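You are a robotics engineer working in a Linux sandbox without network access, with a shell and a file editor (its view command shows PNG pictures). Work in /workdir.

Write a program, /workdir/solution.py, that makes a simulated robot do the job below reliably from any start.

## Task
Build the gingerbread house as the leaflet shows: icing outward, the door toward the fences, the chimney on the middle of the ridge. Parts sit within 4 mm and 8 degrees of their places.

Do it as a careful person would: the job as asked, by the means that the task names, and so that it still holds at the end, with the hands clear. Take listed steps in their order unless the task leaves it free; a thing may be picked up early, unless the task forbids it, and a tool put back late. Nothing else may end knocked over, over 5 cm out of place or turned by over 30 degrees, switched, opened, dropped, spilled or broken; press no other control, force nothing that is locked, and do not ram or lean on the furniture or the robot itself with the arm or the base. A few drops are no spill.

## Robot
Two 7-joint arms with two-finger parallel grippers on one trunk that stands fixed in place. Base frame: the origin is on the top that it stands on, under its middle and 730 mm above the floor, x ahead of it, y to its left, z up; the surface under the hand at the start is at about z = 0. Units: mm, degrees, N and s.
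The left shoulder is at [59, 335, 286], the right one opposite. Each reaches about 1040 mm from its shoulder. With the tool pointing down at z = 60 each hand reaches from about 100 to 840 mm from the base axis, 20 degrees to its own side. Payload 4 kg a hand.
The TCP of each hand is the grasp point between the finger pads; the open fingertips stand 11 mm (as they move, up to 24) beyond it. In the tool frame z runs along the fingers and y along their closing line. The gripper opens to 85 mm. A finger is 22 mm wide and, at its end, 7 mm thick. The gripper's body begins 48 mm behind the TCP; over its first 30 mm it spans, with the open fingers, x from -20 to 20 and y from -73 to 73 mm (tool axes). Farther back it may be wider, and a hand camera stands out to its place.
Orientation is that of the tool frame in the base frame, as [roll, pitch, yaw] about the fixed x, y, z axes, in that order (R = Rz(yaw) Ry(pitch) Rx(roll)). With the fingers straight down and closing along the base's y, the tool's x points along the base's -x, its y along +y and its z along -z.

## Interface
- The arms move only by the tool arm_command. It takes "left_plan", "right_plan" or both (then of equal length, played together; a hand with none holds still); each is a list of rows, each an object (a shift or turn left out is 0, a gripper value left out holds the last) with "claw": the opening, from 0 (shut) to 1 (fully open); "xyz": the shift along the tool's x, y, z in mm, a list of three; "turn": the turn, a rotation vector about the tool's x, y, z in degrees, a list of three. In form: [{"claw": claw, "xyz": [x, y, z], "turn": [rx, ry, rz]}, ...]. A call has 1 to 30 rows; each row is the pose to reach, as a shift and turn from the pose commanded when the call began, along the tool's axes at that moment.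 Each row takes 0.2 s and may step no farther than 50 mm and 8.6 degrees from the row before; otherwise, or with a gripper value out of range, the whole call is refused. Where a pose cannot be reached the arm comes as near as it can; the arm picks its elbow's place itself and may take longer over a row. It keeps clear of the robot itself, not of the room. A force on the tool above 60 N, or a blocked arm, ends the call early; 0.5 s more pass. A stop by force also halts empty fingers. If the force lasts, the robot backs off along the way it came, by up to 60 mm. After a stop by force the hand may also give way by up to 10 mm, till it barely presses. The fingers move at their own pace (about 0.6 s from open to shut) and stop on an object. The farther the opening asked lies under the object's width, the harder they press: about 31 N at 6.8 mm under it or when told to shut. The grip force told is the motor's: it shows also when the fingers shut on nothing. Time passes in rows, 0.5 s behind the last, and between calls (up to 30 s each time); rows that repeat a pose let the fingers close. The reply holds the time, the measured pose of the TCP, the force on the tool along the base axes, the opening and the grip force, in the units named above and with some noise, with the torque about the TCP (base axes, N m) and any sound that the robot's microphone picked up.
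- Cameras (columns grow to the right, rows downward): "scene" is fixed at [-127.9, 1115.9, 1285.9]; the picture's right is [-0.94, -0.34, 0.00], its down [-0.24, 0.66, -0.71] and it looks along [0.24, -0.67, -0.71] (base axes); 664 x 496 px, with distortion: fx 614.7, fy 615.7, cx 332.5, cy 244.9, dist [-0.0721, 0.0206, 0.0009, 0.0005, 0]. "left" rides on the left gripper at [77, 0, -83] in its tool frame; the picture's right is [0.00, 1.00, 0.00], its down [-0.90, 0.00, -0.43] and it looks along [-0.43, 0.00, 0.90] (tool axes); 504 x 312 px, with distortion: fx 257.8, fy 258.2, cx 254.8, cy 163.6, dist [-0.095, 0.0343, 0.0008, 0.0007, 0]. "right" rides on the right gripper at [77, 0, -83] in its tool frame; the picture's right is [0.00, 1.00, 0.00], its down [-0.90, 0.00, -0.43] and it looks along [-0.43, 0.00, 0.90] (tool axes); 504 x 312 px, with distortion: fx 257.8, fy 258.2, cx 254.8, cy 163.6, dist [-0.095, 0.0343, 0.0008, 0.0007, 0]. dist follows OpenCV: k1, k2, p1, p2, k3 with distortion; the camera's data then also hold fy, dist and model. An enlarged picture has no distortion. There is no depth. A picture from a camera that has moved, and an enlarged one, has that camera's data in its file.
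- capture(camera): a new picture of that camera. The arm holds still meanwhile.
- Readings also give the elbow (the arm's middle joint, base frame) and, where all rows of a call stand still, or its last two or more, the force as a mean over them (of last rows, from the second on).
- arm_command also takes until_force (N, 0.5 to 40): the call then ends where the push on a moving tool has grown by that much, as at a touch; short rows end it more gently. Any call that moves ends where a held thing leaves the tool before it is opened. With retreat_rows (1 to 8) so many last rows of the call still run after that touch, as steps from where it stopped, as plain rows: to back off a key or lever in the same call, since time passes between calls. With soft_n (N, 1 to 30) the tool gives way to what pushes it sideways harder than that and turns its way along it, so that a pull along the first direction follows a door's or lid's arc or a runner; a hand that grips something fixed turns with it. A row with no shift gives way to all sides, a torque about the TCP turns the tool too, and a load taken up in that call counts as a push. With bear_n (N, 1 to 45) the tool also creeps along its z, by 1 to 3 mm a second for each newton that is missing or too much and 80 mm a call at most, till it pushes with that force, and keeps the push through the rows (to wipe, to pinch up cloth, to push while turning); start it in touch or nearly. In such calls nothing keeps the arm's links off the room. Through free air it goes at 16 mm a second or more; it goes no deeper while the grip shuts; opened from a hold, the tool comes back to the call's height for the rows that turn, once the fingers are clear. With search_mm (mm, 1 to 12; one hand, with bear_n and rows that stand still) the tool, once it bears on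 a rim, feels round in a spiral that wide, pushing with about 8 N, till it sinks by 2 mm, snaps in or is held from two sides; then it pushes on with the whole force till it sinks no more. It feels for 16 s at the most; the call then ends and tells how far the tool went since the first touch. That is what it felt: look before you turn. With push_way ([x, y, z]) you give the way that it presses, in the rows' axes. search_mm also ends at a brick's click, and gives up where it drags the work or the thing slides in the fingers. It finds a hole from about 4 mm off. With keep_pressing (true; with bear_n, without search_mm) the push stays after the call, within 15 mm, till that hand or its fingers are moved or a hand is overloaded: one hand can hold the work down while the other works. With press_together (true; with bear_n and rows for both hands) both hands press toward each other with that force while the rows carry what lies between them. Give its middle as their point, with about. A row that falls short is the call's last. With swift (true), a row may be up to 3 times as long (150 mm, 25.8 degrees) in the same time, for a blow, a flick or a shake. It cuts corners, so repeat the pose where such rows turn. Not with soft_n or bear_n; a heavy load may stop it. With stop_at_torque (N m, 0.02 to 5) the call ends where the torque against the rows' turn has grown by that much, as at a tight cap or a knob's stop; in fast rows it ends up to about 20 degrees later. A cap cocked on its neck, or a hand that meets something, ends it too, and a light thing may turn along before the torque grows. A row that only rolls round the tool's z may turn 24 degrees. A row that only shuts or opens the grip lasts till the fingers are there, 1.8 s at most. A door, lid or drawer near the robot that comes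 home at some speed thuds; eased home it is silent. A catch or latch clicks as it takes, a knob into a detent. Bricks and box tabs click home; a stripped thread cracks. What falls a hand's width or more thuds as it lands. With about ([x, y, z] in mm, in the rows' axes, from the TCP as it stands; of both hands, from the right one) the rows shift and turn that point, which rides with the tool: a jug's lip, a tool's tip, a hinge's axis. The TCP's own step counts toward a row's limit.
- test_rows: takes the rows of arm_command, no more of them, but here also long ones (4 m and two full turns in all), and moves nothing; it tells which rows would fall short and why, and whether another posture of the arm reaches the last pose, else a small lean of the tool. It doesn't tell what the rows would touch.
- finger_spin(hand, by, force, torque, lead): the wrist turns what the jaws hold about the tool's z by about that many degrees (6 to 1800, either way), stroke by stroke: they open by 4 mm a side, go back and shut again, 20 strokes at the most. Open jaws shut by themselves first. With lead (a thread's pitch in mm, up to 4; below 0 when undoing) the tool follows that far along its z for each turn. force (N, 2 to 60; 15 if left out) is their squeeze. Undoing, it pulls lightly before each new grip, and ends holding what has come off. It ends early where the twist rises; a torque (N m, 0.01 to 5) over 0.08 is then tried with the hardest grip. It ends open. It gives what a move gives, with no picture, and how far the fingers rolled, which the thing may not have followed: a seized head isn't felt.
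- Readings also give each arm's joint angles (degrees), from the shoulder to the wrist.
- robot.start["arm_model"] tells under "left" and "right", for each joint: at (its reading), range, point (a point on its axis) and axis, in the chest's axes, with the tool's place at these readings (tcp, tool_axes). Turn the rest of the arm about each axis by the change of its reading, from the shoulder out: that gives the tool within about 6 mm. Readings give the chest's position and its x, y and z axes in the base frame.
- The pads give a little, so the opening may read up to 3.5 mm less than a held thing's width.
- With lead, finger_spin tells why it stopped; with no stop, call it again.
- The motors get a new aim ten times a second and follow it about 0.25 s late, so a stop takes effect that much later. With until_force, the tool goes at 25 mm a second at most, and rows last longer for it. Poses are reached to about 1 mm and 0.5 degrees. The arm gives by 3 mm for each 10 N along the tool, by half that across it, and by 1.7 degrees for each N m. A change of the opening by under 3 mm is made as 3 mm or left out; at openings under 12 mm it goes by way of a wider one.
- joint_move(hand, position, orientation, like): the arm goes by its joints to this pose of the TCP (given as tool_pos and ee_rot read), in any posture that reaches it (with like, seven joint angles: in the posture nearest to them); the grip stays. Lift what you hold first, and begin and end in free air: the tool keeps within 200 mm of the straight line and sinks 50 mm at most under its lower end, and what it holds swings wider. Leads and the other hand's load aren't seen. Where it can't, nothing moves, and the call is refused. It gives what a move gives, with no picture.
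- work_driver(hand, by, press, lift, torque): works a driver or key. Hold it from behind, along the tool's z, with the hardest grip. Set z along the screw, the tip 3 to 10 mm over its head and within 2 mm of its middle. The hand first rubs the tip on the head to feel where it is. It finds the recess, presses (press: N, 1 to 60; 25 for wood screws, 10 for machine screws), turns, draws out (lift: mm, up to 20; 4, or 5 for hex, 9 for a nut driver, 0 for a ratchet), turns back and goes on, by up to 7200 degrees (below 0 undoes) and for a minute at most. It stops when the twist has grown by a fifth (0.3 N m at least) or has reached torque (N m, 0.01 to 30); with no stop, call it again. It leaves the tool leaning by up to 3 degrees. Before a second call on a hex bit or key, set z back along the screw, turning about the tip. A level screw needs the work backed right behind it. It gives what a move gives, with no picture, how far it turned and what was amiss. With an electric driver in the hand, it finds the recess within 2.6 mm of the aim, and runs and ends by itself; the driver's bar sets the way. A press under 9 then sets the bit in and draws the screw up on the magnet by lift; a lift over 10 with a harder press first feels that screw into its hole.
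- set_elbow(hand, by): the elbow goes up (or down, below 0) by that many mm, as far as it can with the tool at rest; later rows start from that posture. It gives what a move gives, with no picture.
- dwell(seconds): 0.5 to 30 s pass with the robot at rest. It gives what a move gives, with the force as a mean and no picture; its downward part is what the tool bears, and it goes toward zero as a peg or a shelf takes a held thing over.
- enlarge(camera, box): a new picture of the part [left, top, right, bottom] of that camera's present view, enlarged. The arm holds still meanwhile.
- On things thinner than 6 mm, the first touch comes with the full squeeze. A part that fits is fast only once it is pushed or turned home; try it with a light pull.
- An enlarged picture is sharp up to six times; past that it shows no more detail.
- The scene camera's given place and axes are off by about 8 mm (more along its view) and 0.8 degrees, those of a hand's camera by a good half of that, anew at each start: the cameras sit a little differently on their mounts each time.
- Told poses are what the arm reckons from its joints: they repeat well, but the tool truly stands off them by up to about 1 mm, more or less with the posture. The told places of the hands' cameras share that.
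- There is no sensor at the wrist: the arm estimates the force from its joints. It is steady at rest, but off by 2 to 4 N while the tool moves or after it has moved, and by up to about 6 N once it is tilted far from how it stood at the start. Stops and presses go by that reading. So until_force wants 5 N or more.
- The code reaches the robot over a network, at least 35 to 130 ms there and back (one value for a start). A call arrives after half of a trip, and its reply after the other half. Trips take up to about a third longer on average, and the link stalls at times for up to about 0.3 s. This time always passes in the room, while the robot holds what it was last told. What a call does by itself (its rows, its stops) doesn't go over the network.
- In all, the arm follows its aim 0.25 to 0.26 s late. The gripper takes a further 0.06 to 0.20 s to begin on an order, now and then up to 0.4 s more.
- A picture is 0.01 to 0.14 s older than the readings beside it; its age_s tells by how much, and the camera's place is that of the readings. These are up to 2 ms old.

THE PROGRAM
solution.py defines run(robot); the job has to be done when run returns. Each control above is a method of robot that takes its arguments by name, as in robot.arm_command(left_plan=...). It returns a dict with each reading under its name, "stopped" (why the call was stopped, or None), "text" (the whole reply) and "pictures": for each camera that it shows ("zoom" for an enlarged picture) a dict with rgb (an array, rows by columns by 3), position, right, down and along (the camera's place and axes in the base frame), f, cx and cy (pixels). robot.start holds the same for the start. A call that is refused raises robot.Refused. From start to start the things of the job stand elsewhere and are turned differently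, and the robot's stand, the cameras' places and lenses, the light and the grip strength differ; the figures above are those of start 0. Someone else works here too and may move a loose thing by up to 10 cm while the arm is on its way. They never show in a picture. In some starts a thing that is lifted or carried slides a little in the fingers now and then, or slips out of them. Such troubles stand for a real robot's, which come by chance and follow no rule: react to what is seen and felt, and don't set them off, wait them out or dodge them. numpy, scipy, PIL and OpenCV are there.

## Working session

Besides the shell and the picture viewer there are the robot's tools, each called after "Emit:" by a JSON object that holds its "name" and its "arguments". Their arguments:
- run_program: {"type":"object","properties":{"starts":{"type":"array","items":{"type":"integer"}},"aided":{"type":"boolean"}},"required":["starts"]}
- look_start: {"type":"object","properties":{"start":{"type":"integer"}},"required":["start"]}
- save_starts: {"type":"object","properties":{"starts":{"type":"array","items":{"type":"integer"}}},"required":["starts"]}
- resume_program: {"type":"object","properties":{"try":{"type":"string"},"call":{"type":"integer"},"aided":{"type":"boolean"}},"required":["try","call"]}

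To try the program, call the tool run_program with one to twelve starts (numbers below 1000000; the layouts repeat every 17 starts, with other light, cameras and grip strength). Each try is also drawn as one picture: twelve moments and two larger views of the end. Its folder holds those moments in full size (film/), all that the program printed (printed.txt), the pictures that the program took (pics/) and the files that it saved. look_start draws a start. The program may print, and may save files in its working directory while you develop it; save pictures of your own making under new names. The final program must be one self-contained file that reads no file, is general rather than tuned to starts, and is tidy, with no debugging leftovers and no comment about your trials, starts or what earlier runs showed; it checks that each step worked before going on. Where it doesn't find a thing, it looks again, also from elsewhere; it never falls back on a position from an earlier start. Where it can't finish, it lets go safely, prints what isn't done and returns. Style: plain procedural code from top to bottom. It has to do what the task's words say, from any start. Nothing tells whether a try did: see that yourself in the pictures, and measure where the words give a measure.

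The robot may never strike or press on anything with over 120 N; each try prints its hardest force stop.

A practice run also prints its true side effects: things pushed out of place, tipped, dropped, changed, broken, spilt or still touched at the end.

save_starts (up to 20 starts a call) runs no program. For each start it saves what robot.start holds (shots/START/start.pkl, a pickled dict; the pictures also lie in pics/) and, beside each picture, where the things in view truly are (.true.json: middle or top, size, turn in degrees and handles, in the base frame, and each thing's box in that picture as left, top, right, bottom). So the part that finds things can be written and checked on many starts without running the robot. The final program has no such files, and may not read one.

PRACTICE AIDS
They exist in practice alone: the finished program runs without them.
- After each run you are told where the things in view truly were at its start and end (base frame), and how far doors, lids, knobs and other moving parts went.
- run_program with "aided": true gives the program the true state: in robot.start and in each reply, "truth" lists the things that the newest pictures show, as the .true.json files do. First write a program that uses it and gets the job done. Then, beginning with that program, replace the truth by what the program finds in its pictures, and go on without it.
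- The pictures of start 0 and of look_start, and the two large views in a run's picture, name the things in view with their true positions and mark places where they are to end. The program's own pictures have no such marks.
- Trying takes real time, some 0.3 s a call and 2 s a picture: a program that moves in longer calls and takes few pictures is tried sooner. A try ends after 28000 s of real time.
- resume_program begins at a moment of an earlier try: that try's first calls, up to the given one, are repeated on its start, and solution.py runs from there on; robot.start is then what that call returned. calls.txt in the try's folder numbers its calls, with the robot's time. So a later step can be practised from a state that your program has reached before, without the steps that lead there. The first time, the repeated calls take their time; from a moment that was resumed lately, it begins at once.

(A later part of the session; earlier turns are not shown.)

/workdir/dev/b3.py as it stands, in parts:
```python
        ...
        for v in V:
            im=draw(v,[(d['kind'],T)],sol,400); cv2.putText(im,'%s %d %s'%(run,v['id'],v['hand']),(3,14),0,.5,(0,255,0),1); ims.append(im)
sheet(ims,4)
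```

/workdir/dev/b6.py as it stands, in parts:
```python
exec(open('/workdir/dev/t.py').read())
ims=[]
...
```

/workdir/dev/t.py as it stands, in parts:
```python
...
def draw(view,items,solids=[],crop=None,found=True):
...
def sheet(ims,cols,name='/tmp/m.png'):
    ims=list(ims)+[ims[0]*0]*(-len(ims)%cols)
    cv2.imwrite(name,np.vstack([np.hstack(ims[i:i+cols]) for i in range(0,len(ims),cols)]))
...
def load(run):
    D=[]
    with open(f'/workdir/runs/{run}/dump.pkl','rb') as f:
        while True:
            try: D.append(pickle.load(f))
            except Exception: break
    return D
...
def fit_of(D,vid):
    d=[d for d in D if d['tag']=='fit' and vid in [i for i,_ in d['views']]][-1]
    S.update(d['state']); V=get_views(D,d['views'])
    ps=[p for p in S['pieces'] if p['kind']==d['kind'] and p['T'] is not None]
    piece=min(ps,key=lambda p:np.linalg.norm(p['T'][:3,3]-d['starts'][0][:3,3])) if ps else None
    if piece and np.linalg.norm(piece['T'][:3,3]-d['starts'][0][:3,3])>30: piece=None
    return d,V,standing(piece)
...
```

Emit:
{"name": "run_program", "arguments": {"starts": [17,18,19,22,23,24,26,27,29,30,32,33], "aided": true}}

```text
start 17: the program ran to its end; ended at 932 s after 605 calls; force stops 0; side effects: none; picture: runs/017_start17/film.png
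truly, at the start (base frame, mm): door gable middle [470.0, 240.0, 76.0], turned -90.0 degrees; window gable middle [472.0, -300.0, 76.0], turned -90.0 degrees; gingerbread wall middle [412.0, 230.0, 49.0], turned -90.0 degrees; gingerbread wall middle [412.0, -290.0, 49.0], turned -90.0 degrees; gingerbread fir middle [357.0, 290.0, 53.0], turned -90.0 degrees; gingerbread fir middle [357.0, -350.0, 53.0], turned -90.0 degrees; gingerbread fence middle [357.0, 180.0, 32.0], turned -90.0 degrees; gingerbread fence middle [357.0, -240.0, 32.0], turned -90.0 degrees; gingerbread roof middle [220.0, 216.0, 25.0], turned 135.0 degrees; gingerbread roof middle [220.0, -282.0, 25.0], turned -8.0 degrees; gingerbread chimney middle [181.0, 346.0, 17.0], turned 172.0 degrees; candy lamp middle [267.0, -385.0, 50.0], turned -90.0 degrees; gingerbread leaflet middle [640.0, 44.0, 133.0], turned -97.0 degrees; slotted base middle [332.0, -30.0, 23.0], turned -90.0 degrees; pastry board middle [357.0, -30.0, 13.0], turned -90.0 degrees; red t-shirt middle [669.0, -317.0, 31.0], its own corners (two of the hem, then the upper outer ends) [[646.0, -346.0, 1.0], [654.0, -283.0, 1.0], [645.0, -230.0, 1.0], [707.0, -356.0, 1.0]], the middle of its top edge [681.0, -295.0, 58.0], 20% lying open
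truly, at the end (base frame, mm): door gable middle [316.0, -30.0, 84.0], turned -90.0 degrees; window gable middle [417.0, -30.0, 84.0], turned 90.0 degrees; gingerbread wall middle [367.0, 26.0, 57.0], turned 180.0 degrees; gingerbread wall middle [367.0, -86.0, 57.0], turned 0.0 degrees; gingerbread fir middle [282.0, 68.0, 61.0], turned -91.0 degrees; gingerbread fir middle [282.0, -128.0, 61.0], turned -90.0 degrees; gingerbread fence middle [245.0, 25.0, 40.0], turned -90.0 degrees; gingerbread fence middle [245.0, -85.0, 40.0], turned -90.0 degrees; gingerbread roof middle [366.0, 14.0, 127.0], turned 90.0 degrees; gingerbread roof middle [368.0, -74.0, 127.0], turned -90.0 degrees; gingerbread chimney middle [366.0, -30.0, 170.0], turned 90.0 degrees; candy lamp middle [279.0, 10.0, 58.0], turned 30.0 degrees
door gable: it does not go in
The house is built.

start 18: the program ran to its end; ended at 856 s after 507 calls; force stops 0; side effects: none; picture: runs/017_start18/film.png
truly, at the start (base frame, mm): door gable middle [470.0, 240.0, 76.0], turned -90.0 degrees; window gable middle [472.0, -300.0, 76.0], turned -90.0 degrees; gingerbread wall middle [412.0, 230.0, 49.0], turned -90.0 degrees; gingerbread wall middle [412.0, -290.0, 49.0], turned -90.0 degrees; gingerbread fir middle [357.0, 290.0, 53.0], turned -90.0 degrees; gingerbread fir middle [357.0, -350.0, 53.0], turned -90.0 degrees; gingerbread fence middle [357.0, 180.0, 32.0], turned -90.0 degrees; gingerbread fence middle [357.0, -240.0, 32.0], turned -90.0 degrees; gingerbread roof middle [260.0, 180.0, 25.0], turned 85.0 degrees; gingerbread roof middle [222.0, -282.0, 25.0], turned -125.0 degrees; gingerbread chimney middle [359.0, 350.0, 36.0], turned -33.0 degrees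; candy lamp middle [267.0, -385.0, 50.0], turned -90.0 degrees; red t-shirt middle [669.0, -317.0, 31.0], its own corners (two of the hem, then the upper outer ends) [[646.0, -346.0, 1.0], [654.0, -283.0, 1.0], [646.0, -230.0, 6.0], [707.0, -356.0, 1.0]], the middle of its top edge [681.0, -296.0, 58.0], 19% lying open; gingerbread leaflet middle [638.0, -24.0, 133.0], turned -85.0 degrees; slotted base middle [332.0, -30.0, 23.0], turned -90.0 degrees; pastry board middle [357.0, -30.0, 13.0], turned -90.0 degrees
truly, at the end (base frame, mm): door gable middle [315.0, -30.0, 84.0], turned -90.0 degrees; window gable middle [417.0, -30.0, 84.0], turned 90.0 degrees; gingerbread wall middle [367.0, 26.0, 57.0], turned 180.0 degrees; gingerbread fir middle [282.0, 68.0, 61.0], turned -90.0 degrees; gingerbread fence middle [245.0, 24.0, 40.0], turned -90.0 degrees; gingerbread roof middle [366.0, 14.0, 127.0], turned 90.0 degrees; gingerbread roof middle [366.0, -74.0, 127.0], turned -90.0 degrees; gingerbread chimney middle [368.0, -30.0, 170.0], turned -90.0 degrees; candy lamp middle [279.0, 10.0, 58.0], turned 29.0 degrees; spider plant middle [590.0, 636.0, 376.0], turned -90.0 degrees
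truly, parts that move: top right linen drawer slides from 0 (shut) to 304 (open) mm: 0 at the start, 0 to 0 on the way, 0 at the end
left fence: there is no room to take it
left fence: there is no room to take it
left fence: there is no room to take it
left fence: there is no room to take it
left fence: there is no room to take it
left fence: there is no room to take it
left fence: there is no room to take it
giving up at the left fence
Not done: left fence, right fence

start 19: the program ran to its end; ended at 893 s after 531 calls; force stops 0; side effects: none; picture: runs/017_start19/film.png
truly, at the start (base frame, mm): door gable middle [470.0, 240.0, 76.0], turned -90.0 degrees; window gable middle [472.0, -300.0, 76.0], turned -90.0 degrees; gingerbread wall middle [412.0, 230.0, 49.0], turned -90.0 degrees; gingerbread wall middle [412.0, -290.0, 49.0], turned -90.0 degrees; gingerbread fir middle [357.0, 290.0, 53.0], turned -90.0 degrees; gingerbread fir middle [357.0, -350.0, 53.0], turned -90.0 degrees; gingerbread fence middle [357.0, 180.0, 32.0], turned -90.0 degrees; gingerbread fence middle [357.0, -240.0, 32.0], turned -90.0 degrees; gingerbread roof middle [260.0, 171.0, 25.0], turned -81.0 degrees; gingerbread roof middle [202.0, -254.0, 24.0], turned 135.0 degrees; gingerbread chimney middle [375.0, 356.0, 36.0], turned -31.0 degrees; red t-shirt middle [669.0, -317.0, 31.0], its own corners (two of the hem, then the upper outer ends) [[646.0, -346.0, 1.0], [654.0, -283.0, 1.0], [645.0, -230.0, 1.0], [707.0, -356.0, 1.0]], the middle of its top edge [681.0, -295.0, 58.0], 20% lying open; slotted base middle [332.0, -30.0, 23.0], turned -90.0 degrees; pastry board middle [357.0, -30.0, 13.0], turned -90.0 degrees; gingerbread leaflet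 middle [654.0, 13.0, 133.0], turned -94.0 degrees; folded blue t-shirt middle [663.0, -564.0, 31.0], turned -89.0 degrees
truly, at the end (base frame, mm): door gable middle [316.0, -30.0, 84.0], turned -90.0 degrees; window gable middle [417.0, -29.0, 84.0], turned 90.0 degrees; gingerbread wall middle [366.0, 26.0, 57.0], turned 180.0 degrees; gingerbread wall middle [367.0, -86.0, 57.0], turned 0.0 degrees; gingerbread fir middle [282.0, 67.0, 61.0], turned -90.0 degrees; gingerbread fir middle [282.0, -129.0, 61.0], turned -90.0 degrees; gingerbread fence middle [245.0, 25.0, 40.0], turned -90.0 degrees; gingerbread fence middle [245.0, -85.0, 40.0], turned -90.0 degrees; gingerbread roof middle [367.0, 14.0, 127.0], turned -90.0 degrees; gingerbread roof middle [365.0, -74.0, 127.0], turned 90.0 degrees; gingerbread chimney middle [366.0, -30.0, 170.0], turned -90.0 degrees; candy lamp middle [279.0, 10.0, 58.0], turned 60.0 degrees
truly, parts that move: top right linen drawer slides from 0 (shut) to 304 (open) mm: 0 at the start, 0 to 0 on the way, 0 at the end; high right linen drawer slides from 0 (shut) to 304 (open) mm: 0 at the start, 0 to 0 on the way, 0 at the end
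The house is built.

start 22: the program ran to its end; ended at 1057 s after 643 calls; force stops 0; side effects: none; picture: runs/017_start22/film.png
truly, at the start (base frame, mm): door gable middle [420.0, 240.0, 76.0], turned -90.0 degrees; window gable middle [422.0, -300.0, 76.0], turned -90.0 degrees; gingerbread wall middle [362.0, 230.0, 49.0], turned -90.0 degrees; gingerbread wall middle [362.0, -290.0, 49.0], turned -90.0 degrees; gingerbread fir middle [307.0, 290.0, 53.0], turned -90.0 degrees; gingerbread fir middle [307.0, -350.0, 53.0], turned -90.0 degrees; gingerbread fence middle [307.0, 180.0, 32.0], turned -90.0 degrees; gingerbread fence middle [307.0, -240.0, 32.0], turned -90.0 degrees; gingerbread roof middle [162.0, 184.0, 25.0], turned 9.0 degrees; gingerbread roof middle [217.0, -265.0, 25.0], turned 0.0 degrees; gingerbread chimney middle [132.0, 284.0, 17.0], turned -135.0 degrees; candy lamp middle [217.0, -385.0, 50.0], turned -90.0 degrees; gingerbread leaflet middle [596.0, 60.0, 133.0], turned -91.0 degrees; red t-shirt middle [619.0, -317.0, 31.0], its own corners (two of the hem, then the upper outer ends) [[596.0, -346.0, 1.0], [604.0, -283.0, 1.0], [595.0, -230.0, 1.0], [657.0, -356.0, 1.0]], the middle of its top edge [631.0, -295.0, 58.0], 20% lying open; slotted base middle [282.0, -30.0, 23.0], turned -90.0 degrees; pastry board middle [307.0, -30.0, 13.0], turned -90.0 degrees
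truly, at the end (base frame, mm): door gable middle [266.0, -30.0, 84.0], turned -90.0 degrees; window gable middle [367.0, -30.0, 84.0], turned 90.0 degrees; gingerbread wall middle [317.0, 26.0, 57.0], turned 180.0 degrees; gingerbread wall middle [318.0, -86.0, 57.0], turned 0.0 degrees; gingerbread fir middle [232.0, 68.0, 61.0], turned -89.0 degrees; gingerbread fir middle [232.0, -128.0, 61.0], turned 90.0 degrees; gingerbread fence middle [195.0, 25.0, 40.0], turned -90.0 degrees; gingerbread fence middle [195.0, -85.0, 40.0], turned 90.0 degrees; gingerbread roof middle [317.0, 14.0, 127.0], turned -90.0 degrees; gingerbread roof middle [318.0, -74.0, 127.0], turned 90.0 degrees; gingerbread chimney middle [317.0, -30.0, 170.0], turned 90.0 degrees; candy lamp middle [229.0, 10.0, 58.0], turned 29.0 degrees; spider plant middle [540.0, 636.0, 376.0], turned -90.0 degrees
truly, parts that move: top right linen drawer slides from 0 (shut) to 304 (open) mm: 0 at the start, 0 to 0 on the way, 0 at the end
left fence: it slipped out of the fingers
left fence: it does not go in
left fence: it does not go in
The house is built.

start 23: the program ran to its end; ended at 998 s after 621 calls; force stops 0; side effects: none; picture: runs/017_start23/film.png
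truly, at the start (base frame, mm): door gable middle [470.0, 240.0, 76.0], turned -90.0 degrees; window gable middle [472.0, -300.0, 76.0], turned -90.0 degrees; gingerbread wall middle [412.0, 230.0, 49.0], turned -90.0 degrees; gingerbread wall middle [412.0, -290.0, 49.0], turned -90.0 degrees; gingerbread fir middle [357.0, 290.0, 53.0], turned -90.0 degrees; gingerbread fir middle [357.0, -350.0, 53.0], turned -90.0 degrees; gingerbread fence middle [357.0, 180.0, 32.0], turned -90.0 degrees; gingerbread fence middle [357.0, -240.0, 32.0], turned -90.0 degrees; gingerbread roof middle [267.0, 205.0, 25.0], turned 0.0 degrees; gingerbread roof middle [212.0, -259.0, 25.0], turned -172.0 degrees; gingerbread chimney middle [302.0, 321.0, 36.0], turned -66.0 degrees; candy lamp middle [267.0, -385.0, 50.0], turned -90.0 degrees; gingerbread leaflet middle [637.0, 102.0, 133.0], turned -96.0 degrees; red t-shirt middle [669.0, -317.0, 31.0], its own corners (two of the hem, then the upper outer ends) [[646.0, -346.0, 1.0], [654.0, -283.0, 1.0], [645.0, -230.0, 1.0], [707.0, -356.0, 1.0]], the middle of its top edge [681.0, -295.0, 58.0], 20% lying open; slotted base middle [332.0, -30.0, 23.0], turned -90.0 degrees; pastry board middle [357.0, -30.0, 13.0], turned -90.0 degrees
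truly, at the end (base frame, mm): door gable middle [316.0, -30.0, 84.0], turned -90.0 degrees; window gable middle [417.0, -29.0, 84.0], turned 90.0 degrees; gingerbread wall middle [368.0, 27.0, 57.0], turned 180.0 degrees; gingerbread fir middle [282.0, 69.0, 61.0], turned -90.0 degrees; gingerbread fir middle [282.0, -127.0, 61.0], turned -90.0 degrees; gingerbread fence middle [357.0, 184.0, 32.0], turned -90.0 degrees; gingerbread fence middle [357.0, -240.0, 32.0], turned -90.0 degrees; gingerbread roof middle [368.0, 15.0, 127.0], turned 90.0 degrees; gingerbread roof middle [368.0, -73.0, 127.0], turned 90.0 degrees; gingerbread chimney middle [369.0, -29.0, 170.0], turned -90.0 degrees; candy lamp middle [279.0, 10.0, 58.0], turned 30.0 degrees
truly, parts that move: top right linen drawer slides from 0 (shut) to 304 (open) mm: 0 at the start, 0 to 0 on the way, 0 at the end
left roof: it has turned too far in the fingers
left fence: the fingers missed it
left fence: the fingers missed it
left fence: the fingers missed it
left fence: the fingers missed it
left fence: the fingers missed it
left fence: the fingers missed it
left fence: the fingers missed it
left fence: the fingers missed it
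giving up at the left fence
Not done: left fence, right fence

start 24: the program ran to its end; ended at 910 s after 562 calls; force stops 0; side effects: none; picture: runs/017_start24/film.png
truly, at the start (base frame, mm): door gable middle [470.0, 240.0, 76.0], turned -90.0 degrees; window gable middle [472.0, -300.0, 76.0], turned -90.0 degrees; gingerbread wall middle [412.0, 230.0, 49.0], turned -90.0 degrees; gingerbread wall middle [412.0, -290.0, 49.0], turned -90.0 degrees; gingerbread fir middle [357.0, 290.0, 53.0], turned -90.0 degrees; gingerbread fir middle [357.0, -350.0, 53.0], turned -90.0 degrees; gingerbread fence middle [357.0, 180.0, 32.0], turned -90.0 degrees; gingerbread fence middle [357.0, -240.0, 32.0], turned -90.0 degrees; gingerbread roof middle [214.0, 216.0, 25.0], turned 130.0 degrees; gingerbread roof middle [246.0, -250.0, 25.0], turned 118.0 degrees; gingerbread chimney middle [253.0, 351.0, 36.0], turned -168.0 degrees; red t-shirt middle [669.0, -317.0, 31.0], its own corners (two of the hem, then the upper outer ends) [[646.0, -346.0, 1.0], [654.0, -282.0, 1.0], [645.0, -230.0, 4.0], [707.0, -356.0, 1.0]], the middle of its top edge [681.0, -296.0, 58.0], 19% lying open; slotted base middle [332.0, -30.0, 23.0], turned -90.0 degrees; pastry board middle [357.0, -30.0, 13.0], turned -90.0 degrees; gingerbread leaflet middle [661.0, -37.0, 133.0], turned -87.0 degrees; folded blue t-shirt middle [633.0, -564.0, 31.0], turned -90.0 degrees
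truly, at the end (base frame, mm): door gable middle [316.0, -30.0, 84.0], turned -90.0 degrees; window gable middle [418.0, -30.0, 84.0], turned 90.0 degrees; gingerbread wall middle [367.0, 26.0, 57.0], turned 180.0 degrees; gingerbread wall middle [367.0, -86.0, 57.0], turned 0.0 degrees; gingerbread fir middle [282.0, 69.0, 61.0], turned -90.0 degrees; gingerbread fir middle [282.0, -128.0, 61.0], turned -89.0 degrees; gingerbread fence middle [245.0, 25.0, 40.0], turned -90.0 degrees; gingerbread fence middle [245.0, -85.0, 40.0], turned 90.0 degrees; gingerbread roof middle [369.0, 15.0, 127.0], turned 90.0 degrees; gingerbread roof middle [369.0, -74.0, 127.0], turned 90.0 degrees; gingerbread chimney middle [368.0, -30.0, 170.0], turned 90.0 degrees; candy lamp middle [279.0, 10.0, 58.0], turned 28.0 degrees
truly, parts that move: top right linen drawer slides from 0 (shut) to 304 (open) mm: 0 at the start, 0 to 0 on the way, 0 at the end
right fence: it does not go in
The house is built.

start 26: the program ran to its end; ended at 848 s after 524 calls; force stops 0; side effects: none; picture: runs/017_start26/film.png
truly, at the start (base frame, mm): door gable middle [470.0, 240.0, 76.0], turned -90.0 degrees; window gable middle [472.0, -300.0, 76.0], turned -90.0 degrees; gingerbread wall middle [412.0, 230.0, 49.0], turned -90.0 degrees; gingerbread wall middle [412.0, -290.0, 49.0], turned -90.0 degrees; gingerbread fir middle [357.0, 290.0, 53.0], turned -90.0 degrees; gingerbread fir middle [357.0, -350.0, 53.0], turned -90.0 degrees; gingerbread fence middle [357.0, 180.0, 32.0], turned -90.0 degrees; gingerbread fence middle [357.0, -240.0, 32.0], turned -90.0 degrees; gingerbread roof middle [214.0, 225.0, 25.0], turned 90.0 degrees; gingerbread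 roof middle [267.0, -265.0, 25.0], turned 0.0 degrees; gingerbread chimney middle [398.0, 353.0, 36.0], turned 156.0 degrees; candy lamp middle [267.0, -385.0, 50.0], turned -90.0 degrees; gingerbread leaflet middle [632.0, 108.0, 133.0], turned -87.0 degrees; red t-shirt middle [669.0, -317.0, 31.0], its own corners (two of the hem, then the upper outer ends) [[646.0, -346.0, 1.0], [654.0, -283.0, 1.0], [645.0, -230.0, 1.0], [707.0, -356.0, 1.0]], the middle of its top edge [681.0, -295.0, 58.0], 20% lying open; slotted base middle [332.0, -30.0, 23.0], turned -90.0 degrees; pastry board middle [357.0, -30.0, 13.0], turned -90.0 degrees
truly, at the end (base frame, mm): door gable middle [315.0, -29.0, 84.0], turned -90.0 degrees; window gable middle [417.0, -30.0, 84.0], turned 90.0 degrees; gingerbread wall middle [367.0, -87.0, 57.0], turned -1.0 degrees; gingerbread fir middle [282.0, 68.0, 61.0], turned -90.0 degrees; gingerbread fir middle [282.0, -128.0, 61.0], turned -90.0 degrees; gingerbread fence middle [245.0, 25.0, 40.0], turned -90.0 degrees; gingerbread fence middle [245.0, -85.0, 40.0], turned -90.0 degrees; gingerbread roof middle [367.0, 15.0, 127.0], turned 90.0 degrees; gingerbread roof middle [366.0, -73.0, 127.0], turned 90.0 degrees; gingerbread chimney middle [367.0, -29.0, 170.0], turned 90.0 degrees; candy lamp middle [279.0, 10.0, 58.0], turned 61.0 degrees
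truly, parts that move: top right linen drawer slides from 0 (shut) to 304 (open) mm: 0 at the start, 0 to 0 on the way, 0 at the end
The house is built.

start 27: the program ran to its end; ended at 995 s after 649 calls; force stops 0; side effects: none; picture: runs/017_start27/film.png
truly, at the start (base frame, mm): door gable middle [470.0, 240.0, 76.0], turned -90.0 degrees; window gable middle [472.0, -300.0, 76.0], turned -90.0 degrees; gingerbread wall middle [412.0, 230.0, 49.0], turned -90.0 degrees; gingerbread wall middle [412.0, -290.0, 49.0], turned -90.0 degrees; gingerbread fir middle [357.0, 290.0, 53.0], turned -90.0 degrees; gingerbread fir middle [357.0, -350.0, 53.0], turned -90.0 degrees; gingerbread fence middle [357.0, 180.0, 32.0], turned -90.0 degrees; gingerbread fence middle [357.0, -240.0, 32.0], turned -90.0 degrees; gingerbread roof middle [197.0, 199.0, 23.0], turned -123.0 degrees; gingerbread roof middle [198.0, -254.0, 23.0], turned -22.0 degrees; gingerbread chimney middle [172.0, 368.0, 17.0], turned -20.0 degrees; red t-shirt middle [669.0, -317.0, 31.0], its own corners (two of the hem, then the upper outer ends) [[646.0, -346.0, 1.0], [654.0, -283.0, 1.0], [645.0, -230.0, 1.0], [707.0, -356.0, 1.0]], the middle of its top edge [681.0, -295.0, 58.0], 20% lying open; gingerbread leaflet middle [654.0, 37.0, 133.0], turned -93.0 degrees; slotted base middle [332.0, -30.0, 23.0], turned -90.0 degrees; pastry board middle [357.0, -30.0, 13.0], turned -90.0 degrees; folded blue t-shirt middle [631.0, -563.0, 31.0], turned -88.0 degrees
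truly, at the end (base frame, mm): door gable middle [315.0, -30.0, 84.0], turned -90.0 degrees; window gable middle [417.0, -30.0, 84.0], turned 90.0 degrees; gingerbread wall middle [367.0, -86.0, 57.0], turned 0.0 degrees; gingerbread fir middle [282.0, 68.0, 61.0], turned -90.0 degrees; gingerbread fence middle [357.0, 180.0, 32.0], turned -90.0 degrees; gingerbread roof middle [366.0, 14.0, 127.0], turned -90.0 degrees; gingerbread roof middle [368.0, -74.0, 127.0], turned 90.0 degrees; spider plant middle [590.0, 636.0, 376.0], turned -90.0 degrees
truly, parts that move: top right linen drawer slides from 0 (shut) to 304 (open) mm: 0 at the start, 0 to 0 on the way, 0 at the end
right wall: it slipped out of the fingers
left fence: it does not go in
left fence: it does not go in
left fence: it does not go in
left fence: it does not go in
left fence: it does not go in
left fence: it does not go in
left fence: it does not go in
left fence: it does not go in
giving up at the left fence
Not done: left fence, right fence

start 29: the program ran to its end; ended at 842 s after 515 calls; force stops 0; side effects: none; picture: runs/017_start29/film.png
truly, at the start (base frame, mm): door gable middle [470.0, 240.0, 76.0], turned -90.0 degrees; window gable middle [472.0, -300.0, 76.0], turned -90.0 degrees; gingerbread wall middle [412.0, 230.0, 49.0], turned -90.0 degrees; gingerbread wall middle [412.0, -290.0, 49.0], turned -90.0 degrees; gingerbread fir middle [357.0, 290.0, 53.0], turned -90.0 degrees; gingerbread fir middle [357.0, -350.0, 53.0], turned -90.0 degrees; gingerbread fence middle [357.0, 180.0, 32.0], turned -90.0 degrees; gingerbread fence middle [357.0, -240.0, 32.0], turned -90.0 degrees; gingerbread roof middle [248.0, 216.0, 25.0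], turned 74.0 degrees; gingerbread roof middle [232.0, -312.0, 25.0], turned -88.0 degrees; gingerbread chimney middle [429.0, 323.0, 36.0], turned -132.0 degrees; candy lamp middle [267.0, -385.0, 50.0], turned -90.0 degrees; gingerbread leaflet middle [666.0, 17.0, 133.0], turned -91.0 degrees; slotted base middle [332.0, -30.0, 23.0], turned -90.0 degrees; pastry board middle [357.0, -30.0, 13.0], turned -90.0 degrees; red t-shirt middle [669.0, -317.0, 31.0], its own corners (two of the hem, then the upper outer ends) [[646.0, -346.0, 1.0], [654.0, -283.0, 1.0], [645.0, -230.0, 1.0], [707.0, -356.0, 1.0]], the middle of its top edge [681.0, -295.0, 58.0], 20% lying open
truly, at the end (base frame, mm): door gable middle [315.0, -30.0, 84.0], turned -90.0 degrees; window gable middle [417.0, -30.0, 84.0], turned 90.0 degrees; gingerbread wall middle [368.0, 26.0, 57.0], turned 180.0 degrees; gingerbread wall middle [367.0, -86.0, 57.0], turned 0.0 degrees; gingerbread fir middle [282.0, 68.0, 61.0], turned -90.0 degrees; gingerbread fir middle [282.0, -128.0, 61.0], turned -90.0 degrees; gingerbread fence middle [245.0, 24.0, 40.0], turned -90.0 degrees; gingerbread fence middle [245.0, -84.0, 40.0], turned -90.0 degrees; gingerbread roof middle [366.0, 14.0, 127.0], turned 90.0 degrees; gingerbread roof middle [367.0, -74.0, 127.0], turned -90.0 degrees; gingerbread chimney middle [367.0, -30.0, 170.0], turned -90.0 degrees; candy lamp middle [279.0, 10.0, 58.0], turned 31.0 degrees
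truly, parts that move: top right linen drawer slides from 0 (shut) to 304 (open) mm: 0 at the start, 0 to 0 on the way, 0 at the end
The house is built.

start 30: the program ran to its end; ended at 811 s after 518 calls; force stops 0; side effects: none; picture: runs/017_start30/film.png
truly, at the start (base frame, mm): door gable middle [470.0, 240.0, 76.0], turned -90.0 degrees; window gable middle [472.0, -300.0, 76.0], turned -90.0 degrees; gingerbread wall middle [412.0, 230.0, 49.0], turned -90.0 degrees; gingerbread wall middle [412.0, -290.0, 49.0], turned -90.0 degrees; gingerbread fir middle [357.0, 290.0, 53.0], turned -90.0 degrees; gingerbread fir middle [357.0, -350.0, 53.0], turned -90.0 degrees; gingerbread fence middle [357.0, 180.0, 32.0], turned -90.0 degrees; gingerbread fence middle [357.0, -240.0, 32.0], turned -90.0 degrees; gingerbread roof middle [222.0, 261.0, 25.0], turned 51.0 degrees; gingerbread roof middle [247.0, -300.0, 25.0], turned -90.0 degrees; gingerbread chimney middle [414.0, 359.0, 36.0], turned 122.0 degrees; candy lamp middle [267.0, -385.0, 50.0], turned -90.0 degrees; red t-shirt middle [669.0, -317.0, 31.0], its own corners (two of the hem, then the upper outer ends) [[646.0, -346.0, 1.0], [654.0, -283.0, 1.0], [645.0, -230.0, 1.0], [707.0, -356.0, 1.0]], the middle of its top edge [681.0, -295.0, 58.0], 20% lying open; slotted base middle [332.0, -30.0, 23.0], turned -90.0 degrees; pastry board middle [357.0, -30.0, 13.0], turned -90.0 degrees; gingerbread leaflet middle [618.0, 5.0, 133.0], turned -91.0 degrees
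truly, at the end (base frame, mm): door gable middle [315.0, -30.0, 84.0], turned -90.0 degrees; window gable middle [417.0, -30.0, 84.0], turned 90.0 degrees; gingerbread wall middle [368.0, 26.0, 57.0], turned 180.0 degrees; gingerbread wall middle [367.0, -86.0, 57.0], turned 0.0 degrees; gingerbread fir middle [282.0, 68.0, 61.0], turned -90.0 degrees; gingerbread fir middle [282.0, -128.0, 61.0], turned -90.0 degrees; gingerbread fence middle [245.0, 25.0, 40.0], turned -90.0 degrees; gingerbread fence middle [245.0, -85.0, 40.0], turned -90.0 degrees; gingerbread roof middle [367.0, 14.0, 127.0], turned 90.0 degrees; gingerbread roof middle [366.0, -74.0, 127.0], turned -90.0 degrees; gingerbread chimney middle [367.0, -30.0, 170.0], turned 90.0 degrees; candy lamp middle [279.0, 10.0, 58.0], turned 61.0 degrees
truly, parts that move: top right linen drawer slides from 0 (shut) to 304 (open) mm: 0 at the start, 0 to 0 on the way, 0 at the end
The house is built.

start 32: the program ran to its end; ended at 916 s after 588 calls; force stops 0; side effects: none; picture: runs/017_start32/film.png
truly, at the start (base frame, mm): door gable middle [470.0, 240.0, 76.0], turned -90.0 degrees; window gable middle [472.0, -300.0, 76.0], turned -90.0 degrees; gingerbread wall middle [412.0, 230.0, 49.0], turned -90.0 degrees; gingerbread wall middle [412.0, -290.0, 49.0], turned -90.0 degrees; gingerbread fir middle [357.0, 290.0, 53.0], turned -90.0 degrees; gingerbread fir middle [357.0, -350.0, 53.0], turned -90.0 degrees; gingerbread fence middle [357.0, 180.0, 32.0], turned -90.0 degrees; gingerbread fence middle [357.0, -240.0, 32.0], turned -90.0 degrees; gingerbread roof middle [222.0, 196.0, 25.0], turned -81.0 degrees; gingerbread roof middle [267.0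, -265.0, 25.0], turned 0.0 degrees; gingerbread chimney middle [231.0, 357.0, 36.0], turned 103.0 degrees; candy lamp middle [267.0, -385.0, 50.0], turned -90.0 degrees; gingerbread leaflet middle [632.0, 83.0, 133.0], turned -96.0 degrees; red t-shirt middle [669.0, -317.0, 31.0], its own corners (two of the hem, then the upper outer ends) [[646.0, -346.0, 1.0], [654.0, -283.0, 1.0], [645.0, -230.0, 1.0], [707.0, -356.0, 1.0]], the middle of its top edge [681.0, -295.0, 58.0], 20% lying open; slotted base middle [332.0, -30.0, 23.0], turned -90.0 degrees; pastry board middle [357.0, -30.0, 13.0], turned -90.0 degrees
truly, at the end (base frame, mm): door gable middle [315.0, -30.0, 84.0], turned -90.0 degrees; window gable middle [417.0, -29.0, 84.0], turned 90.0 degrees; gingerbread wall middle [367.0, 26.0, 57.0], turned 180.0 degrees; gingerbread wall middle [367.0, -86.0, 57.0], turned 0.0 degrees; gingerbread fir middle [282.0, 68.0, 61.0], turned -89.0 degrees; gingerbread fir middle [282.0, -128.0, 61.0], turned -90.0 degrees; gingerbread fence middle [245.0, 23.0, 40.0], turned -90.0 degrees; gingerbread fence middle [245.0, -85.0, 40.0], turned -90.0 degrees; gingerbread roof middle [368.0, 15.0, 127.0], turned -90.0 degrees; gingerbread roof middle [367.0, -74.0, 127.0], turned 90.0 degrees; gingerbread chimney middle [367.0, -30.0, 170.0], turned 90.0 degrees; candy lamp middle [279.0, 10.0, 58.0], turned 30.0 degrees; spider plant middle [590.0, 636.0, 376.0], turned -90.0 degrees
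truly, parts that move: top right linen drawer slides from 0 (shut) to 304 (open) mm: 0 at the start, 0 to 0 on the way, 0 at the end
left fence: it slipped out of the fingers
left fence: the fingers missed it
The house is built.

start 33: the program ran to its end; ended at 1041 s after 660 calls; force stops 0; side effects: none; picture: runs/017_start33/film.png
truly, at the start (base frame, mm): door gable middle [470.0, 290.0, 76.0], turned -90.0 degrees; window gable middle [472.0, -250.0, 76.0], turned -90.0 degrees; gingerbread wall middle [412.0, 280.0, 49.0], turned -90.0 degrees; gingerbread wall middle [412.0, -240.0, 49.0], turned -90.0 degrees; gingerbread fir middle [357.0, 340.0, 53.0], turned -90.0 degrees; gingerbread fence middle [357.0, 230.0, 32.0], turned -90.0 degrees; gingerbread fence middle [357.0, -190.0, 32.0], turned -90.0 degrees; gingerbread roof middle [237.0, 287.0, 25.0], turned 40.0 degrees; gingerbread roof middle [204.0, -209.0, 24.0], turned 168.0 degrees; gingerbread chimney middle [185.0, 427.0, 17.0], turned 155.0 degrees; red t-shirt middle [669.0, -267.0, 31.0], its own corners (two of the hem, then the upper outer ends) [[646.0, -296.0, 1.0], [654.0, -233.0, 1.0], [645.0, -180.0, 1.0], [707.0, -306.0, 1.0]], the middle of its top edge [681.0, -245.0, 58.0], 20% lying open; gingerbread leaflet middle [642.0, 61.0, 133.0], turned -81.0 degrees; slotted base middle [332.0, 20.0, 23.0], turned -90.0 degrees; pastry board middle [357.0, 20.0, 13.0], turned -90.0 degrees; folded blue t-shirt middle [663.0, -514.0, 31.0], turned -89.0 degrees
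truly, at the end (base frame, mm): door gable middle [315.0, 20.0, 84.0], turned -90.0 degrees; window gable middle [417.0, 21.0, 84.0], turned 90.0 degrees; gingerbread wall middle [367.0, -36.0, 57.0], turned 0.0 degrees; gingerbread fir middle [282.0, 118.0, 61.0], turned -89.0 degrees; gingerbread fir middle [282.0, -78.0, 61.0], turned -90.0 degrees; gingerbread fence middle [245.0, -35.0, 40.0], turned -90.0 degrees; gingerbread roof middle [367.0, 64.0, 127.0], turned 90.0 degrees; gingerbread roof middle [366.0, -24.0, 127.0], turned -90.0 degrees; gingerbread chimney middle [368.0, 20.0, 170.0], turned -90.0 degrees; spider plant middle [590.0, 686.0, 376.0], turned -90.0 degrees
truly, parts that move: top right linen drawer slides from 0 (shut) to 304 (open) mm: 0 at the start, 0 to 0 on the way, 0 at the end
left roof: it slipped out of the fingers
left fence: it does not go in
The house is built.
```

```bash
cd /workdir; for s in 18 23 27; do echo "#### $s"; sed -n '/== left fence/,$p' runs/017_start$s/log.txt | cut -c1-215 | head -26; done
```

```text
#### 18
 698 == left fence call 419 real 935
 710   confirm True v[172, 173] sure 0.85 moved [ 0.7  0.9  2.   0.5  0.6 -0.3] true [357, 180, 32] yaw -90 tilt 0 err [ 0.3 -0.1  0.3]
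 710   grip left w 70 lean 0 yaw 180
 721   still True v174 [ 0.3  0.3 -0.2 -0.1 -0.8  0.1] true [357, 180, 32] yaw -90 tilt 0 err [0.3 0.1 0. ]
 725   still True v175 [ 0.7  0.2 -0.   0.1 -1.2 -0.1] true [357, 180, 32] yaw -90 tilt 0 err [0.6 0.3 0. ]
 727   #434 arm_command ['stopped in row 2 (left hand): the held thing left the tool; the commanded pose is now the measured one']
 735   squeeze True 65 65.5 6.1
 748     held v[176, 177] sure 0.75 moved [-0.5 -0.2  0.1 -0.1 -0.1  0.4] | goal [-0.7 -0.3 42.1 -0.3 -0.1  0.2] true [244, 25, 82] yaw -90 tilt 0 err [ 0.2 -0.1 -0.3]
 751     held v[178, 179] sure 0.75 moved [-0.2 -0.   0.2  0.1  0.1 -0.2] | goal [-0.4  0.1 18.  -0.1  0.  -0. ] true [245, 25, 57] yaw -90 tilt 0 err [-0.6  0.3  0.5]
 751   lined True [-0.4  0.1 -0.  -0.1  0.  -0. ]
 755     held v[180, 181] sure 0.89 moved [-1.6  0.6 -4.1  0.2  8.4  0.1] | goal [-1.7  0.3  5.7  0.   8.4  0.1] true [245, 25, 49] yaw -90 tilt 0 err [ 1.1  0.4 -3.9]
 757     held v[182, 183] sure 0.79 moved [-1.3  0.1 -3.7 -0.  11.1  0.1] | goal [-3.9  0.9 -3.7  0.1 19.5  0.2] true [245, 26, 43] yaw -90 tilt 0 err [ 2.6  0.  -8.3]
 757   sink left fence True [-3.9  0.9 -3.7  0.1 19.5  0.2] 5.7
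 762   sits left fence False [10.2 19.8] v[184, 185] sure 0.71 moved [ 0.5 -1.2 -5.4  0.2  0.3  0.2] true [245, 24, 40] yaw -90 tilt 0 err [  1.4   0.7 -10.6]
 778   confirm True v[186, 187] sure 0.42 moved [-0.8 -2.1  1.4 -2.1 -2.1 -3.1] true [245, 24, 40] yaw -90 tilt 0 err [ 1.9  6.  -7.1]
 778   HITCH there is no room to take it
 780   confirm False v[188] sure 0.39 moved [-0.6  4.8 -2.2  1.  -4.  -0.3] true [245, 24, 40] yaw -90 tilt 0 err [ 1.9  6.  -7.1]
 790   likely fence ['4.79 [244  22  32]', '2.66 [244 -12  32]', '2.04 [245 -33  32]', '0.66 [305 -17  32]']
 798   confirm True v[195, 196] sure 0.74 moved [ 2.  -3.3 -4.5 -2.   1.6 -1.4] true [245, 24, 40] yaw -90 tilt 0 err [  7.   -5.2 -10.7]
 798   HITCH there is no room to take it
 810   confirm True v[197, 198] sure 0.78 moved [-0.1  0.7  2.1  2.2 -2.7  1.7] true [245, 24, 40] yaw -90 tilt 0 err [ 4.8 -3.3 -7. ]
 810   HITCH there is no room to take it
 817   confirm True v[199, 200] sure 0.71 moved [ 1.7 -3.4 -4.2 -2.4  1.6 -1.6] true [245, 24, 40] yaw -90 tilt 0 err [  6.3  -5.6 -11. ]
 817   HITCH there is no room to take it
 829   confirm True v[201, 202] sure 0.76 moved [-0.6 -3.1  1.9  0.  -2.7 -0.8] true [245, 24, 40] yaw -90 tilt 0 err [ 4.9 -3.6 -7.5]
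 829   HITCH there is no room to take it
#### 23
 692 == left fence call 437 real 940
 703   confirm True v[180, 181] sure 0.86 moved [ 1.1  1.1  1.5  0.6 -0.4 -0.3] true [357, 180, 32] yaw -90 tilt 0 err [ 1.3  0.6 -0.9]
 703   grip left w 70 lean 0 yaw -0
 710   still True v182 [-0.1 -0.2 -0.   0.1  0.2 -0. ] true [357, 180, 32] yaw -90 tilt 0 err [ 1.2  0.4 -0.9]
 714   still True v183 [-0.3 -0.1  0.1 -0.1  0.4 -0. ] true [357, 180, 32] yaw -90 tilt 0 err [ 1.1  0.3 -0.8]
 714   #449 arm_command ['stopped in row 2 (left hand): the held thing left the tool; the commanded pose is now the measured one']
 717   #451 arm_command ['stopped in row 2 (left hand): the held thing left the tool; the commanded pose is now the measured one']
 722   #455 arm_command ['stopped in row 2 (left hand): the held thing left the tool; the commanded pose is now the measured one']
 728   squeeze False 78 78.0 0.0
 730   HITCH the fingers missed it
 740   confirm True v[184, 185] sure 0.68 moved [-1.  -0.3  1.7  2.  -0.4  1.5] true [357, 180, 32] yaw -90 tilt 0 err [ 2.2  0.7 -0.5]
 740   grip left w 70 lean 0 yaw 180
 752   still True v186 [ 0.1 -0.2 -0.2  0.  -0.4  0.2] true [357, 180, 32] yaw -90 tilt 0 err [ 2.1  0.5 -0.7]
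 756   still True v187 [ 0.7 -0.1 -0.   0.  -1.1 -0.2] true [357, 180, 32] yaw -90 tilt 0 err [ 2.4  0.4 -0.7]
 765   #481 arm_command ['stopped in row 2 (left hand): the held thing left the tool; the commanded pose is now the measured one']
 768   squeeze False 78 78.8 0.0
 771   HITCH the fingers missed it
 782   confirm True v[188, 189] sure 0.61 moved [-1.3  0.7  3.   4.1 -0.7  2.4] true [357, 180, 32] yaw -90 tilt 0 err [ 2.5  1.7 -0.5]
 782   grip left w 70 lean 0 yaw 180
 794   still True v190 [-0.  -0.3 -0.2  0.3 -0.2  0.3] true [357, 180, 32] yaw -90 tilt 0 err [ 2.4  1.3 -0.7]
 797   still True v191 [ 1.  -0.5 -0.3  0.1 -1.7 -0.1] true [357, 180, 32] yaw -90 tilt 0 err [ 2.7  0.8 -0.9]
 807   #505 arm_command ['stopped in row 2 (left hand): the held thing left the tool; the commanded pose is now the measured one']
 810   squeeze False 78 78.0 0.0
 813   HITCH the fingers missed it
 824   confirm True v[192, 193] sure 0.61 moved [-1.2  1.4  2.7  4.3 -0.5  2.6] true [357, 181, 32] yaw -90 tilt 0 err [ 2.5  1.9 -0.6]
 824   grip left w 70 lean 0 yaw 180
#### 27
 813 == left fence call 484 real 1102
 827   confirm True v[194, 195] sure 0.78 moved [ 2.4  1.8  1.9  0.5 -0.8 -0.4] true [357, 180, 32] yaw -90 tilt 0 err [-0.  -0.8  0.3]
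 827   grip left w 70 lean 0 yaw 0
 834   still True v196 [-0.2 -0.1  0.1  0.1  0.2 -0.1] true [357, 180, 32] yaw -90 tilt 0 err [-0.2 -0.9  0.5]
 837   still True v197 [-0.2  0.  -0.  -0.   0.4 -0. ] true [357, 180, 32] yaw -90 tilt 0 err [-0.3 -0.8  0.4]
 844   squeeze True 66 67.7 6.2
 857     held v[198, 199] sure 0.81 moved [ 0.7 -0.5 -1.4  0.1 -0.9 -0. ] | goal [ 0.  -0.3 40.2  0.2 -0.6 -0. ] true [245, 24, 81] yaw -90 tilt 1 err [-0.2 -0.2 -1. ]
 860     held v[200, 201] sure 0.81 moved [-20.8  -0.    3.   -0.1  36.3   0.1] | goal [-21.2   0.3  20.7  -0.2  36.    0. ] true [245, 25, 59] yaw -90 tilt 1 err [-9.5 -0.5 -2.3]
 864     held v[202, 203] sure 0.91 moved [ 18.3   0.3  10.3  -0.2 -36.5   0.2] | goal [ 17.5   0.2  28.4  -0.2 -36.5   0.1] true [251, 25, 65] yaw -90 tilt 37 err [-0.3 -0.6 -0.7]
 868     held v[204, 205] sure 0.67 moved [ 0.1 -0.7 -4.7 -0.2 -3.1  0.4] | goal [ 0.3 -0.8 13.2 -0.3 -3.1  0.2] true [244, 24, 54] yaw -90 tilt 2 err [ 0.3 -0.5 -1. ]
 868   lined False [ 0.3 -0.8 -4.8 -0.3 -3.1  0.2]
 871   HITCH it does not go in
 874     held v[206, 207] sure 0.80 moved [-0.9  0.3  0.   0.2  1.7 -0.3] | goal [-0.9  0.4 42.   0.   1.8 -0. ] true [245, 25, 83] yaw -90 tilt 1 err [-0.3 -0.5 -1.2]
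 877     held v[208, 209] sure 0.78 moved [-15.5   0.   10.2   0.1  32.1  -0.1] | goal [-15.8   0.4  28.1   0.2  32.2  -0.1] true [245, 25, 59] yaw -90 tilt 1 err [-5.1 -0.5  5.8]
 881     held v[210, 211] sure 0.85 moved [-6.1  0.2 -7.6  0.1  6.1 -0. ] | goal [-5.8  0.1 11.   0.1  6.1  0.2] true [253, 25, 56] yaw -90 tilt 33 err [-11.6  -0.7  -5.4]
 882     held v[212, 213] sure 0.95 moved [ 23.5   0.4   9.9  -0.2 -38.8   0.3] | goal [ 23.3  -0.5  28.1  -0.2 -38.9   0.4] true [256, 24, 64] yaw -90 tilt 39 err [-0.3 -0.3 -0.6]
 882   lined False [ 23.3  -0.5  10.1  -0.2 -38.9   0.4]
 886   HITCH it does not go in
 888     held v[214, 215] sure 0.81 moved [ 0.2 -0.1 -0.4  0.1  0.3 -0.2] | goal [-0.  -0.2 41.4  0.1  0.6 -0.3] true [246, 24, 82] yaw -90 tilt 0 err [-0.8 -0.1 -0.8]
 891     held v[216, 217] sure 0.76 moved [-15.3   0.   10.6   0.1  32.2  -0.1] | goal [-15.5   0.7  28.4   0.2  32.2  -0.4] true [245, 25, 59] yaw -90 tilt 1 err [-4.8 -0.3  6.2]
 895     held v[218, 219] sure 0.86 moved [-5.3  0.2 -8.3  0.   5.9 -0.1] | goal [-5.2  0.3 10.   0.2  6.   0.1] true [253, 24, 54] yaw -90 tilt 30 err [-11.1   0.4  -4.3]
 897     held v[220, 221] sure 0.94 moved [ 21.9   0.1   7.9  -0.2 -35.6   0.3] | goal [ 21.7  -0.5  26.   -0.1 -35.7   0.3] true [255, 24, 63] yaw -90 tilt 36 err [ 0.  -0.3 -1. ]
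 897   lined False [ 21.7  -0.5   8.   -0.1 -35.7   0.3]
 900   HITCH it does not go in
 903     held v[222, 223] sure 0.82 moved [ 0.  -0.4 -0.5  0.1  0.2 -0.2] | goal [ 0.3 -0.2 41.4  0.2  0.4 -0.2] true [246, 24, 82] yaw -90 tilt 0 err [-0.5 -0.2 -0.8]
 906     held v[224, 225] sure 0.79 moved [-14.1  -0.1  10.4   0.1  30.1   0.1] | goal [-14.4   0.4  28.   -0.   30.2  -0.1] true [245, 25, 59] yaw -90 tilt 0 err [-4.4 -0.5  6.1]
```

```bash
cd /workdir; for s in 22 27 32 33; do echo "#### $s"; grep -B4 -A3 "HITCH it slipped" runs/017_start$s/log.txt | cut -c1-260; done; grep -h "heard" runs/017_start*/log.txt | cut -c1-200 | head
```

```text
#### 22
 840   still True v201 [-0.1  0.1 -0.1  0.   0.1 -0. ] true [307, 180, 32] yaw -90 tilt 0 err [-0.8 -0.1  0.4]
 842   #502 arm_command ['stopped in row 2 (left hand): the held thing left the tool; the commanded pose is now the measured one']
 844   squeeze True 66.5 67.9 5.7
 844   #503 arm_command ['stopped in row 4 (left hand): the held thing left the tool; the commanded pose is now the measured one']
 846   HITCH it slipped out of the fingers
 870   likely fence ['2.94 [307 180  32]', '1.81 [307 166  32]', '1.50 [307 194  32]', '1.11 [307 152  32]']
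 878   confirm True v[208, 209] sure 0.87 moved [-1.5 -1.3  2.4  0.4  0.   0.3] true [307, 180, 32] yaw -90 tilt 0 err [-0.6 -0.4  0.5]
 878   grip left w 70 lean 0 yaw 0
#### 27
 292   still True v72 [-0.2  0.  -0.1  0.   0.3  0.1] true [412, -290, 49] yaw -90 tilt 0 err [ 0.7 -0.4 -0.9]
 297   still True v73 [-0.1  0.  -0.1  0.1  0.2  0.1] true [412, -290, 49] yaw -90 tilt 0 err [ 0.7 -0.5 -1. ]
 299   squeeze True 6.2 6.5 22.9
 299   #172 arm_command ['stopped in row 6 (right hand): the held thing left the tool; the commanded pose is now the measured one']
 301   HITCH it slipped out of the fingers
 322   likely wall ['3.95 [ 413 -291   48]', '1.17 [ 413 -331   48]', '0.54 [ 146 -315   48]', '0.25 [ 147 -281   48]']
 328   confirm True v[80, 81] sure 0.88 moved [-0.1  0.2  0.1  0.3  0.   0.3] true [412, -291, 49] yaw -90 tilt 0 err [ 1.1 -0.2 -1.8]
 328   grip right w 7 lean 0 yaw -90
#### 32
 712   still True v199 [-0.2  0.4 -0.2  0.1  0.2 -0.1] true [357, 180, 32] yaw -90 tilt 0 err [-0.5  0.1  0.2]
 715   still True v200 [-0.2  0.2 -0.3  0.2  0.  -0. ] true [357, 180, 32] yaw -90 tilt 0 err [-0.8  0.2 -0.1]
 716   squeeze True 67 66.3 22.7
 716   #470 arm_command ['stopped in row 3 (left hand): the held thing left the tool; the commanded pose is now the measured one']
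 717   HITCH it slipped out of the fingers
 738   likely fence ['2.40 [357 180  32]', '1.33 [357 166  32]', '0.98 [357 193  32]', '0.75 [357 152  32]']
 745   confirm True v[207, 208] sure 0.88 moved [-1.4 -0.9  1.7  0.4  0.7  0.3] true [357, 180, 32] yaw -90 tilt 0 err [-0.8 -0.5 -0.6]
 745   grip left w 70 lean 0 yaw -179
#### 33
 398   still True v102 [-0.   0.1 -0.1 -0.  -0.   0. ] true [237, 287, 25] yaw 40 tilt 0 err [-0.1 -1.   0.8]
 401   still True v103 [-0.   0.2 -0.1  0.  -0.  -0. ] true [237, 287, 25] yaw 40 tilt 0 err [-0.2 -0.8  0.8]
 405   squeeze True 17.5 19.9 5.5
 408   #239 joint_move ['stopped (left hand): the held thing left the tool; the commanded pose is now the measured one']
 410   HITCH it slipped out of the fingers
 423   likely roof ['5.29 [246 218  26]', '0.35 [230 209  26]', '0.00 [321 200  25]', '0.00 [220 224  26]']
 433   confirm True v[110, 111] sure 0.89 moved [-0.2 -0.3  0.3  0.   0.   0. ] true [246, 219, 25] yaw 77 tilt 0 err [-0.3 -0.9  0.8]
 433   grip left w 21 lean 20 yaw -43
```

```bash
cd /workdir/dev; python3 - <<'EOF'
exec(open('/workdir/dev/t.py').read())
ims=[]
for run,vids in (('017_start27',[198,200]),('017_start18',[178,180]),('017_start23',[180,188])):
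    D=load(run)
    for vid in vids:
        d,V,sol=fit_of(D,vid)
        for v in V:
            im=draw(v,[(d['kind'],d['starts'][0] if vid in(200,180) and run!='017_start23' else d['T'])],sol,440); cv2.putText(im,'%s %d %s'%(run,v['id'],v['hand']),(3,14),0,.5,(0,255,0),1); ims.append(im)
sheet(ims,4)
EOF
```

```text
(no output)
```

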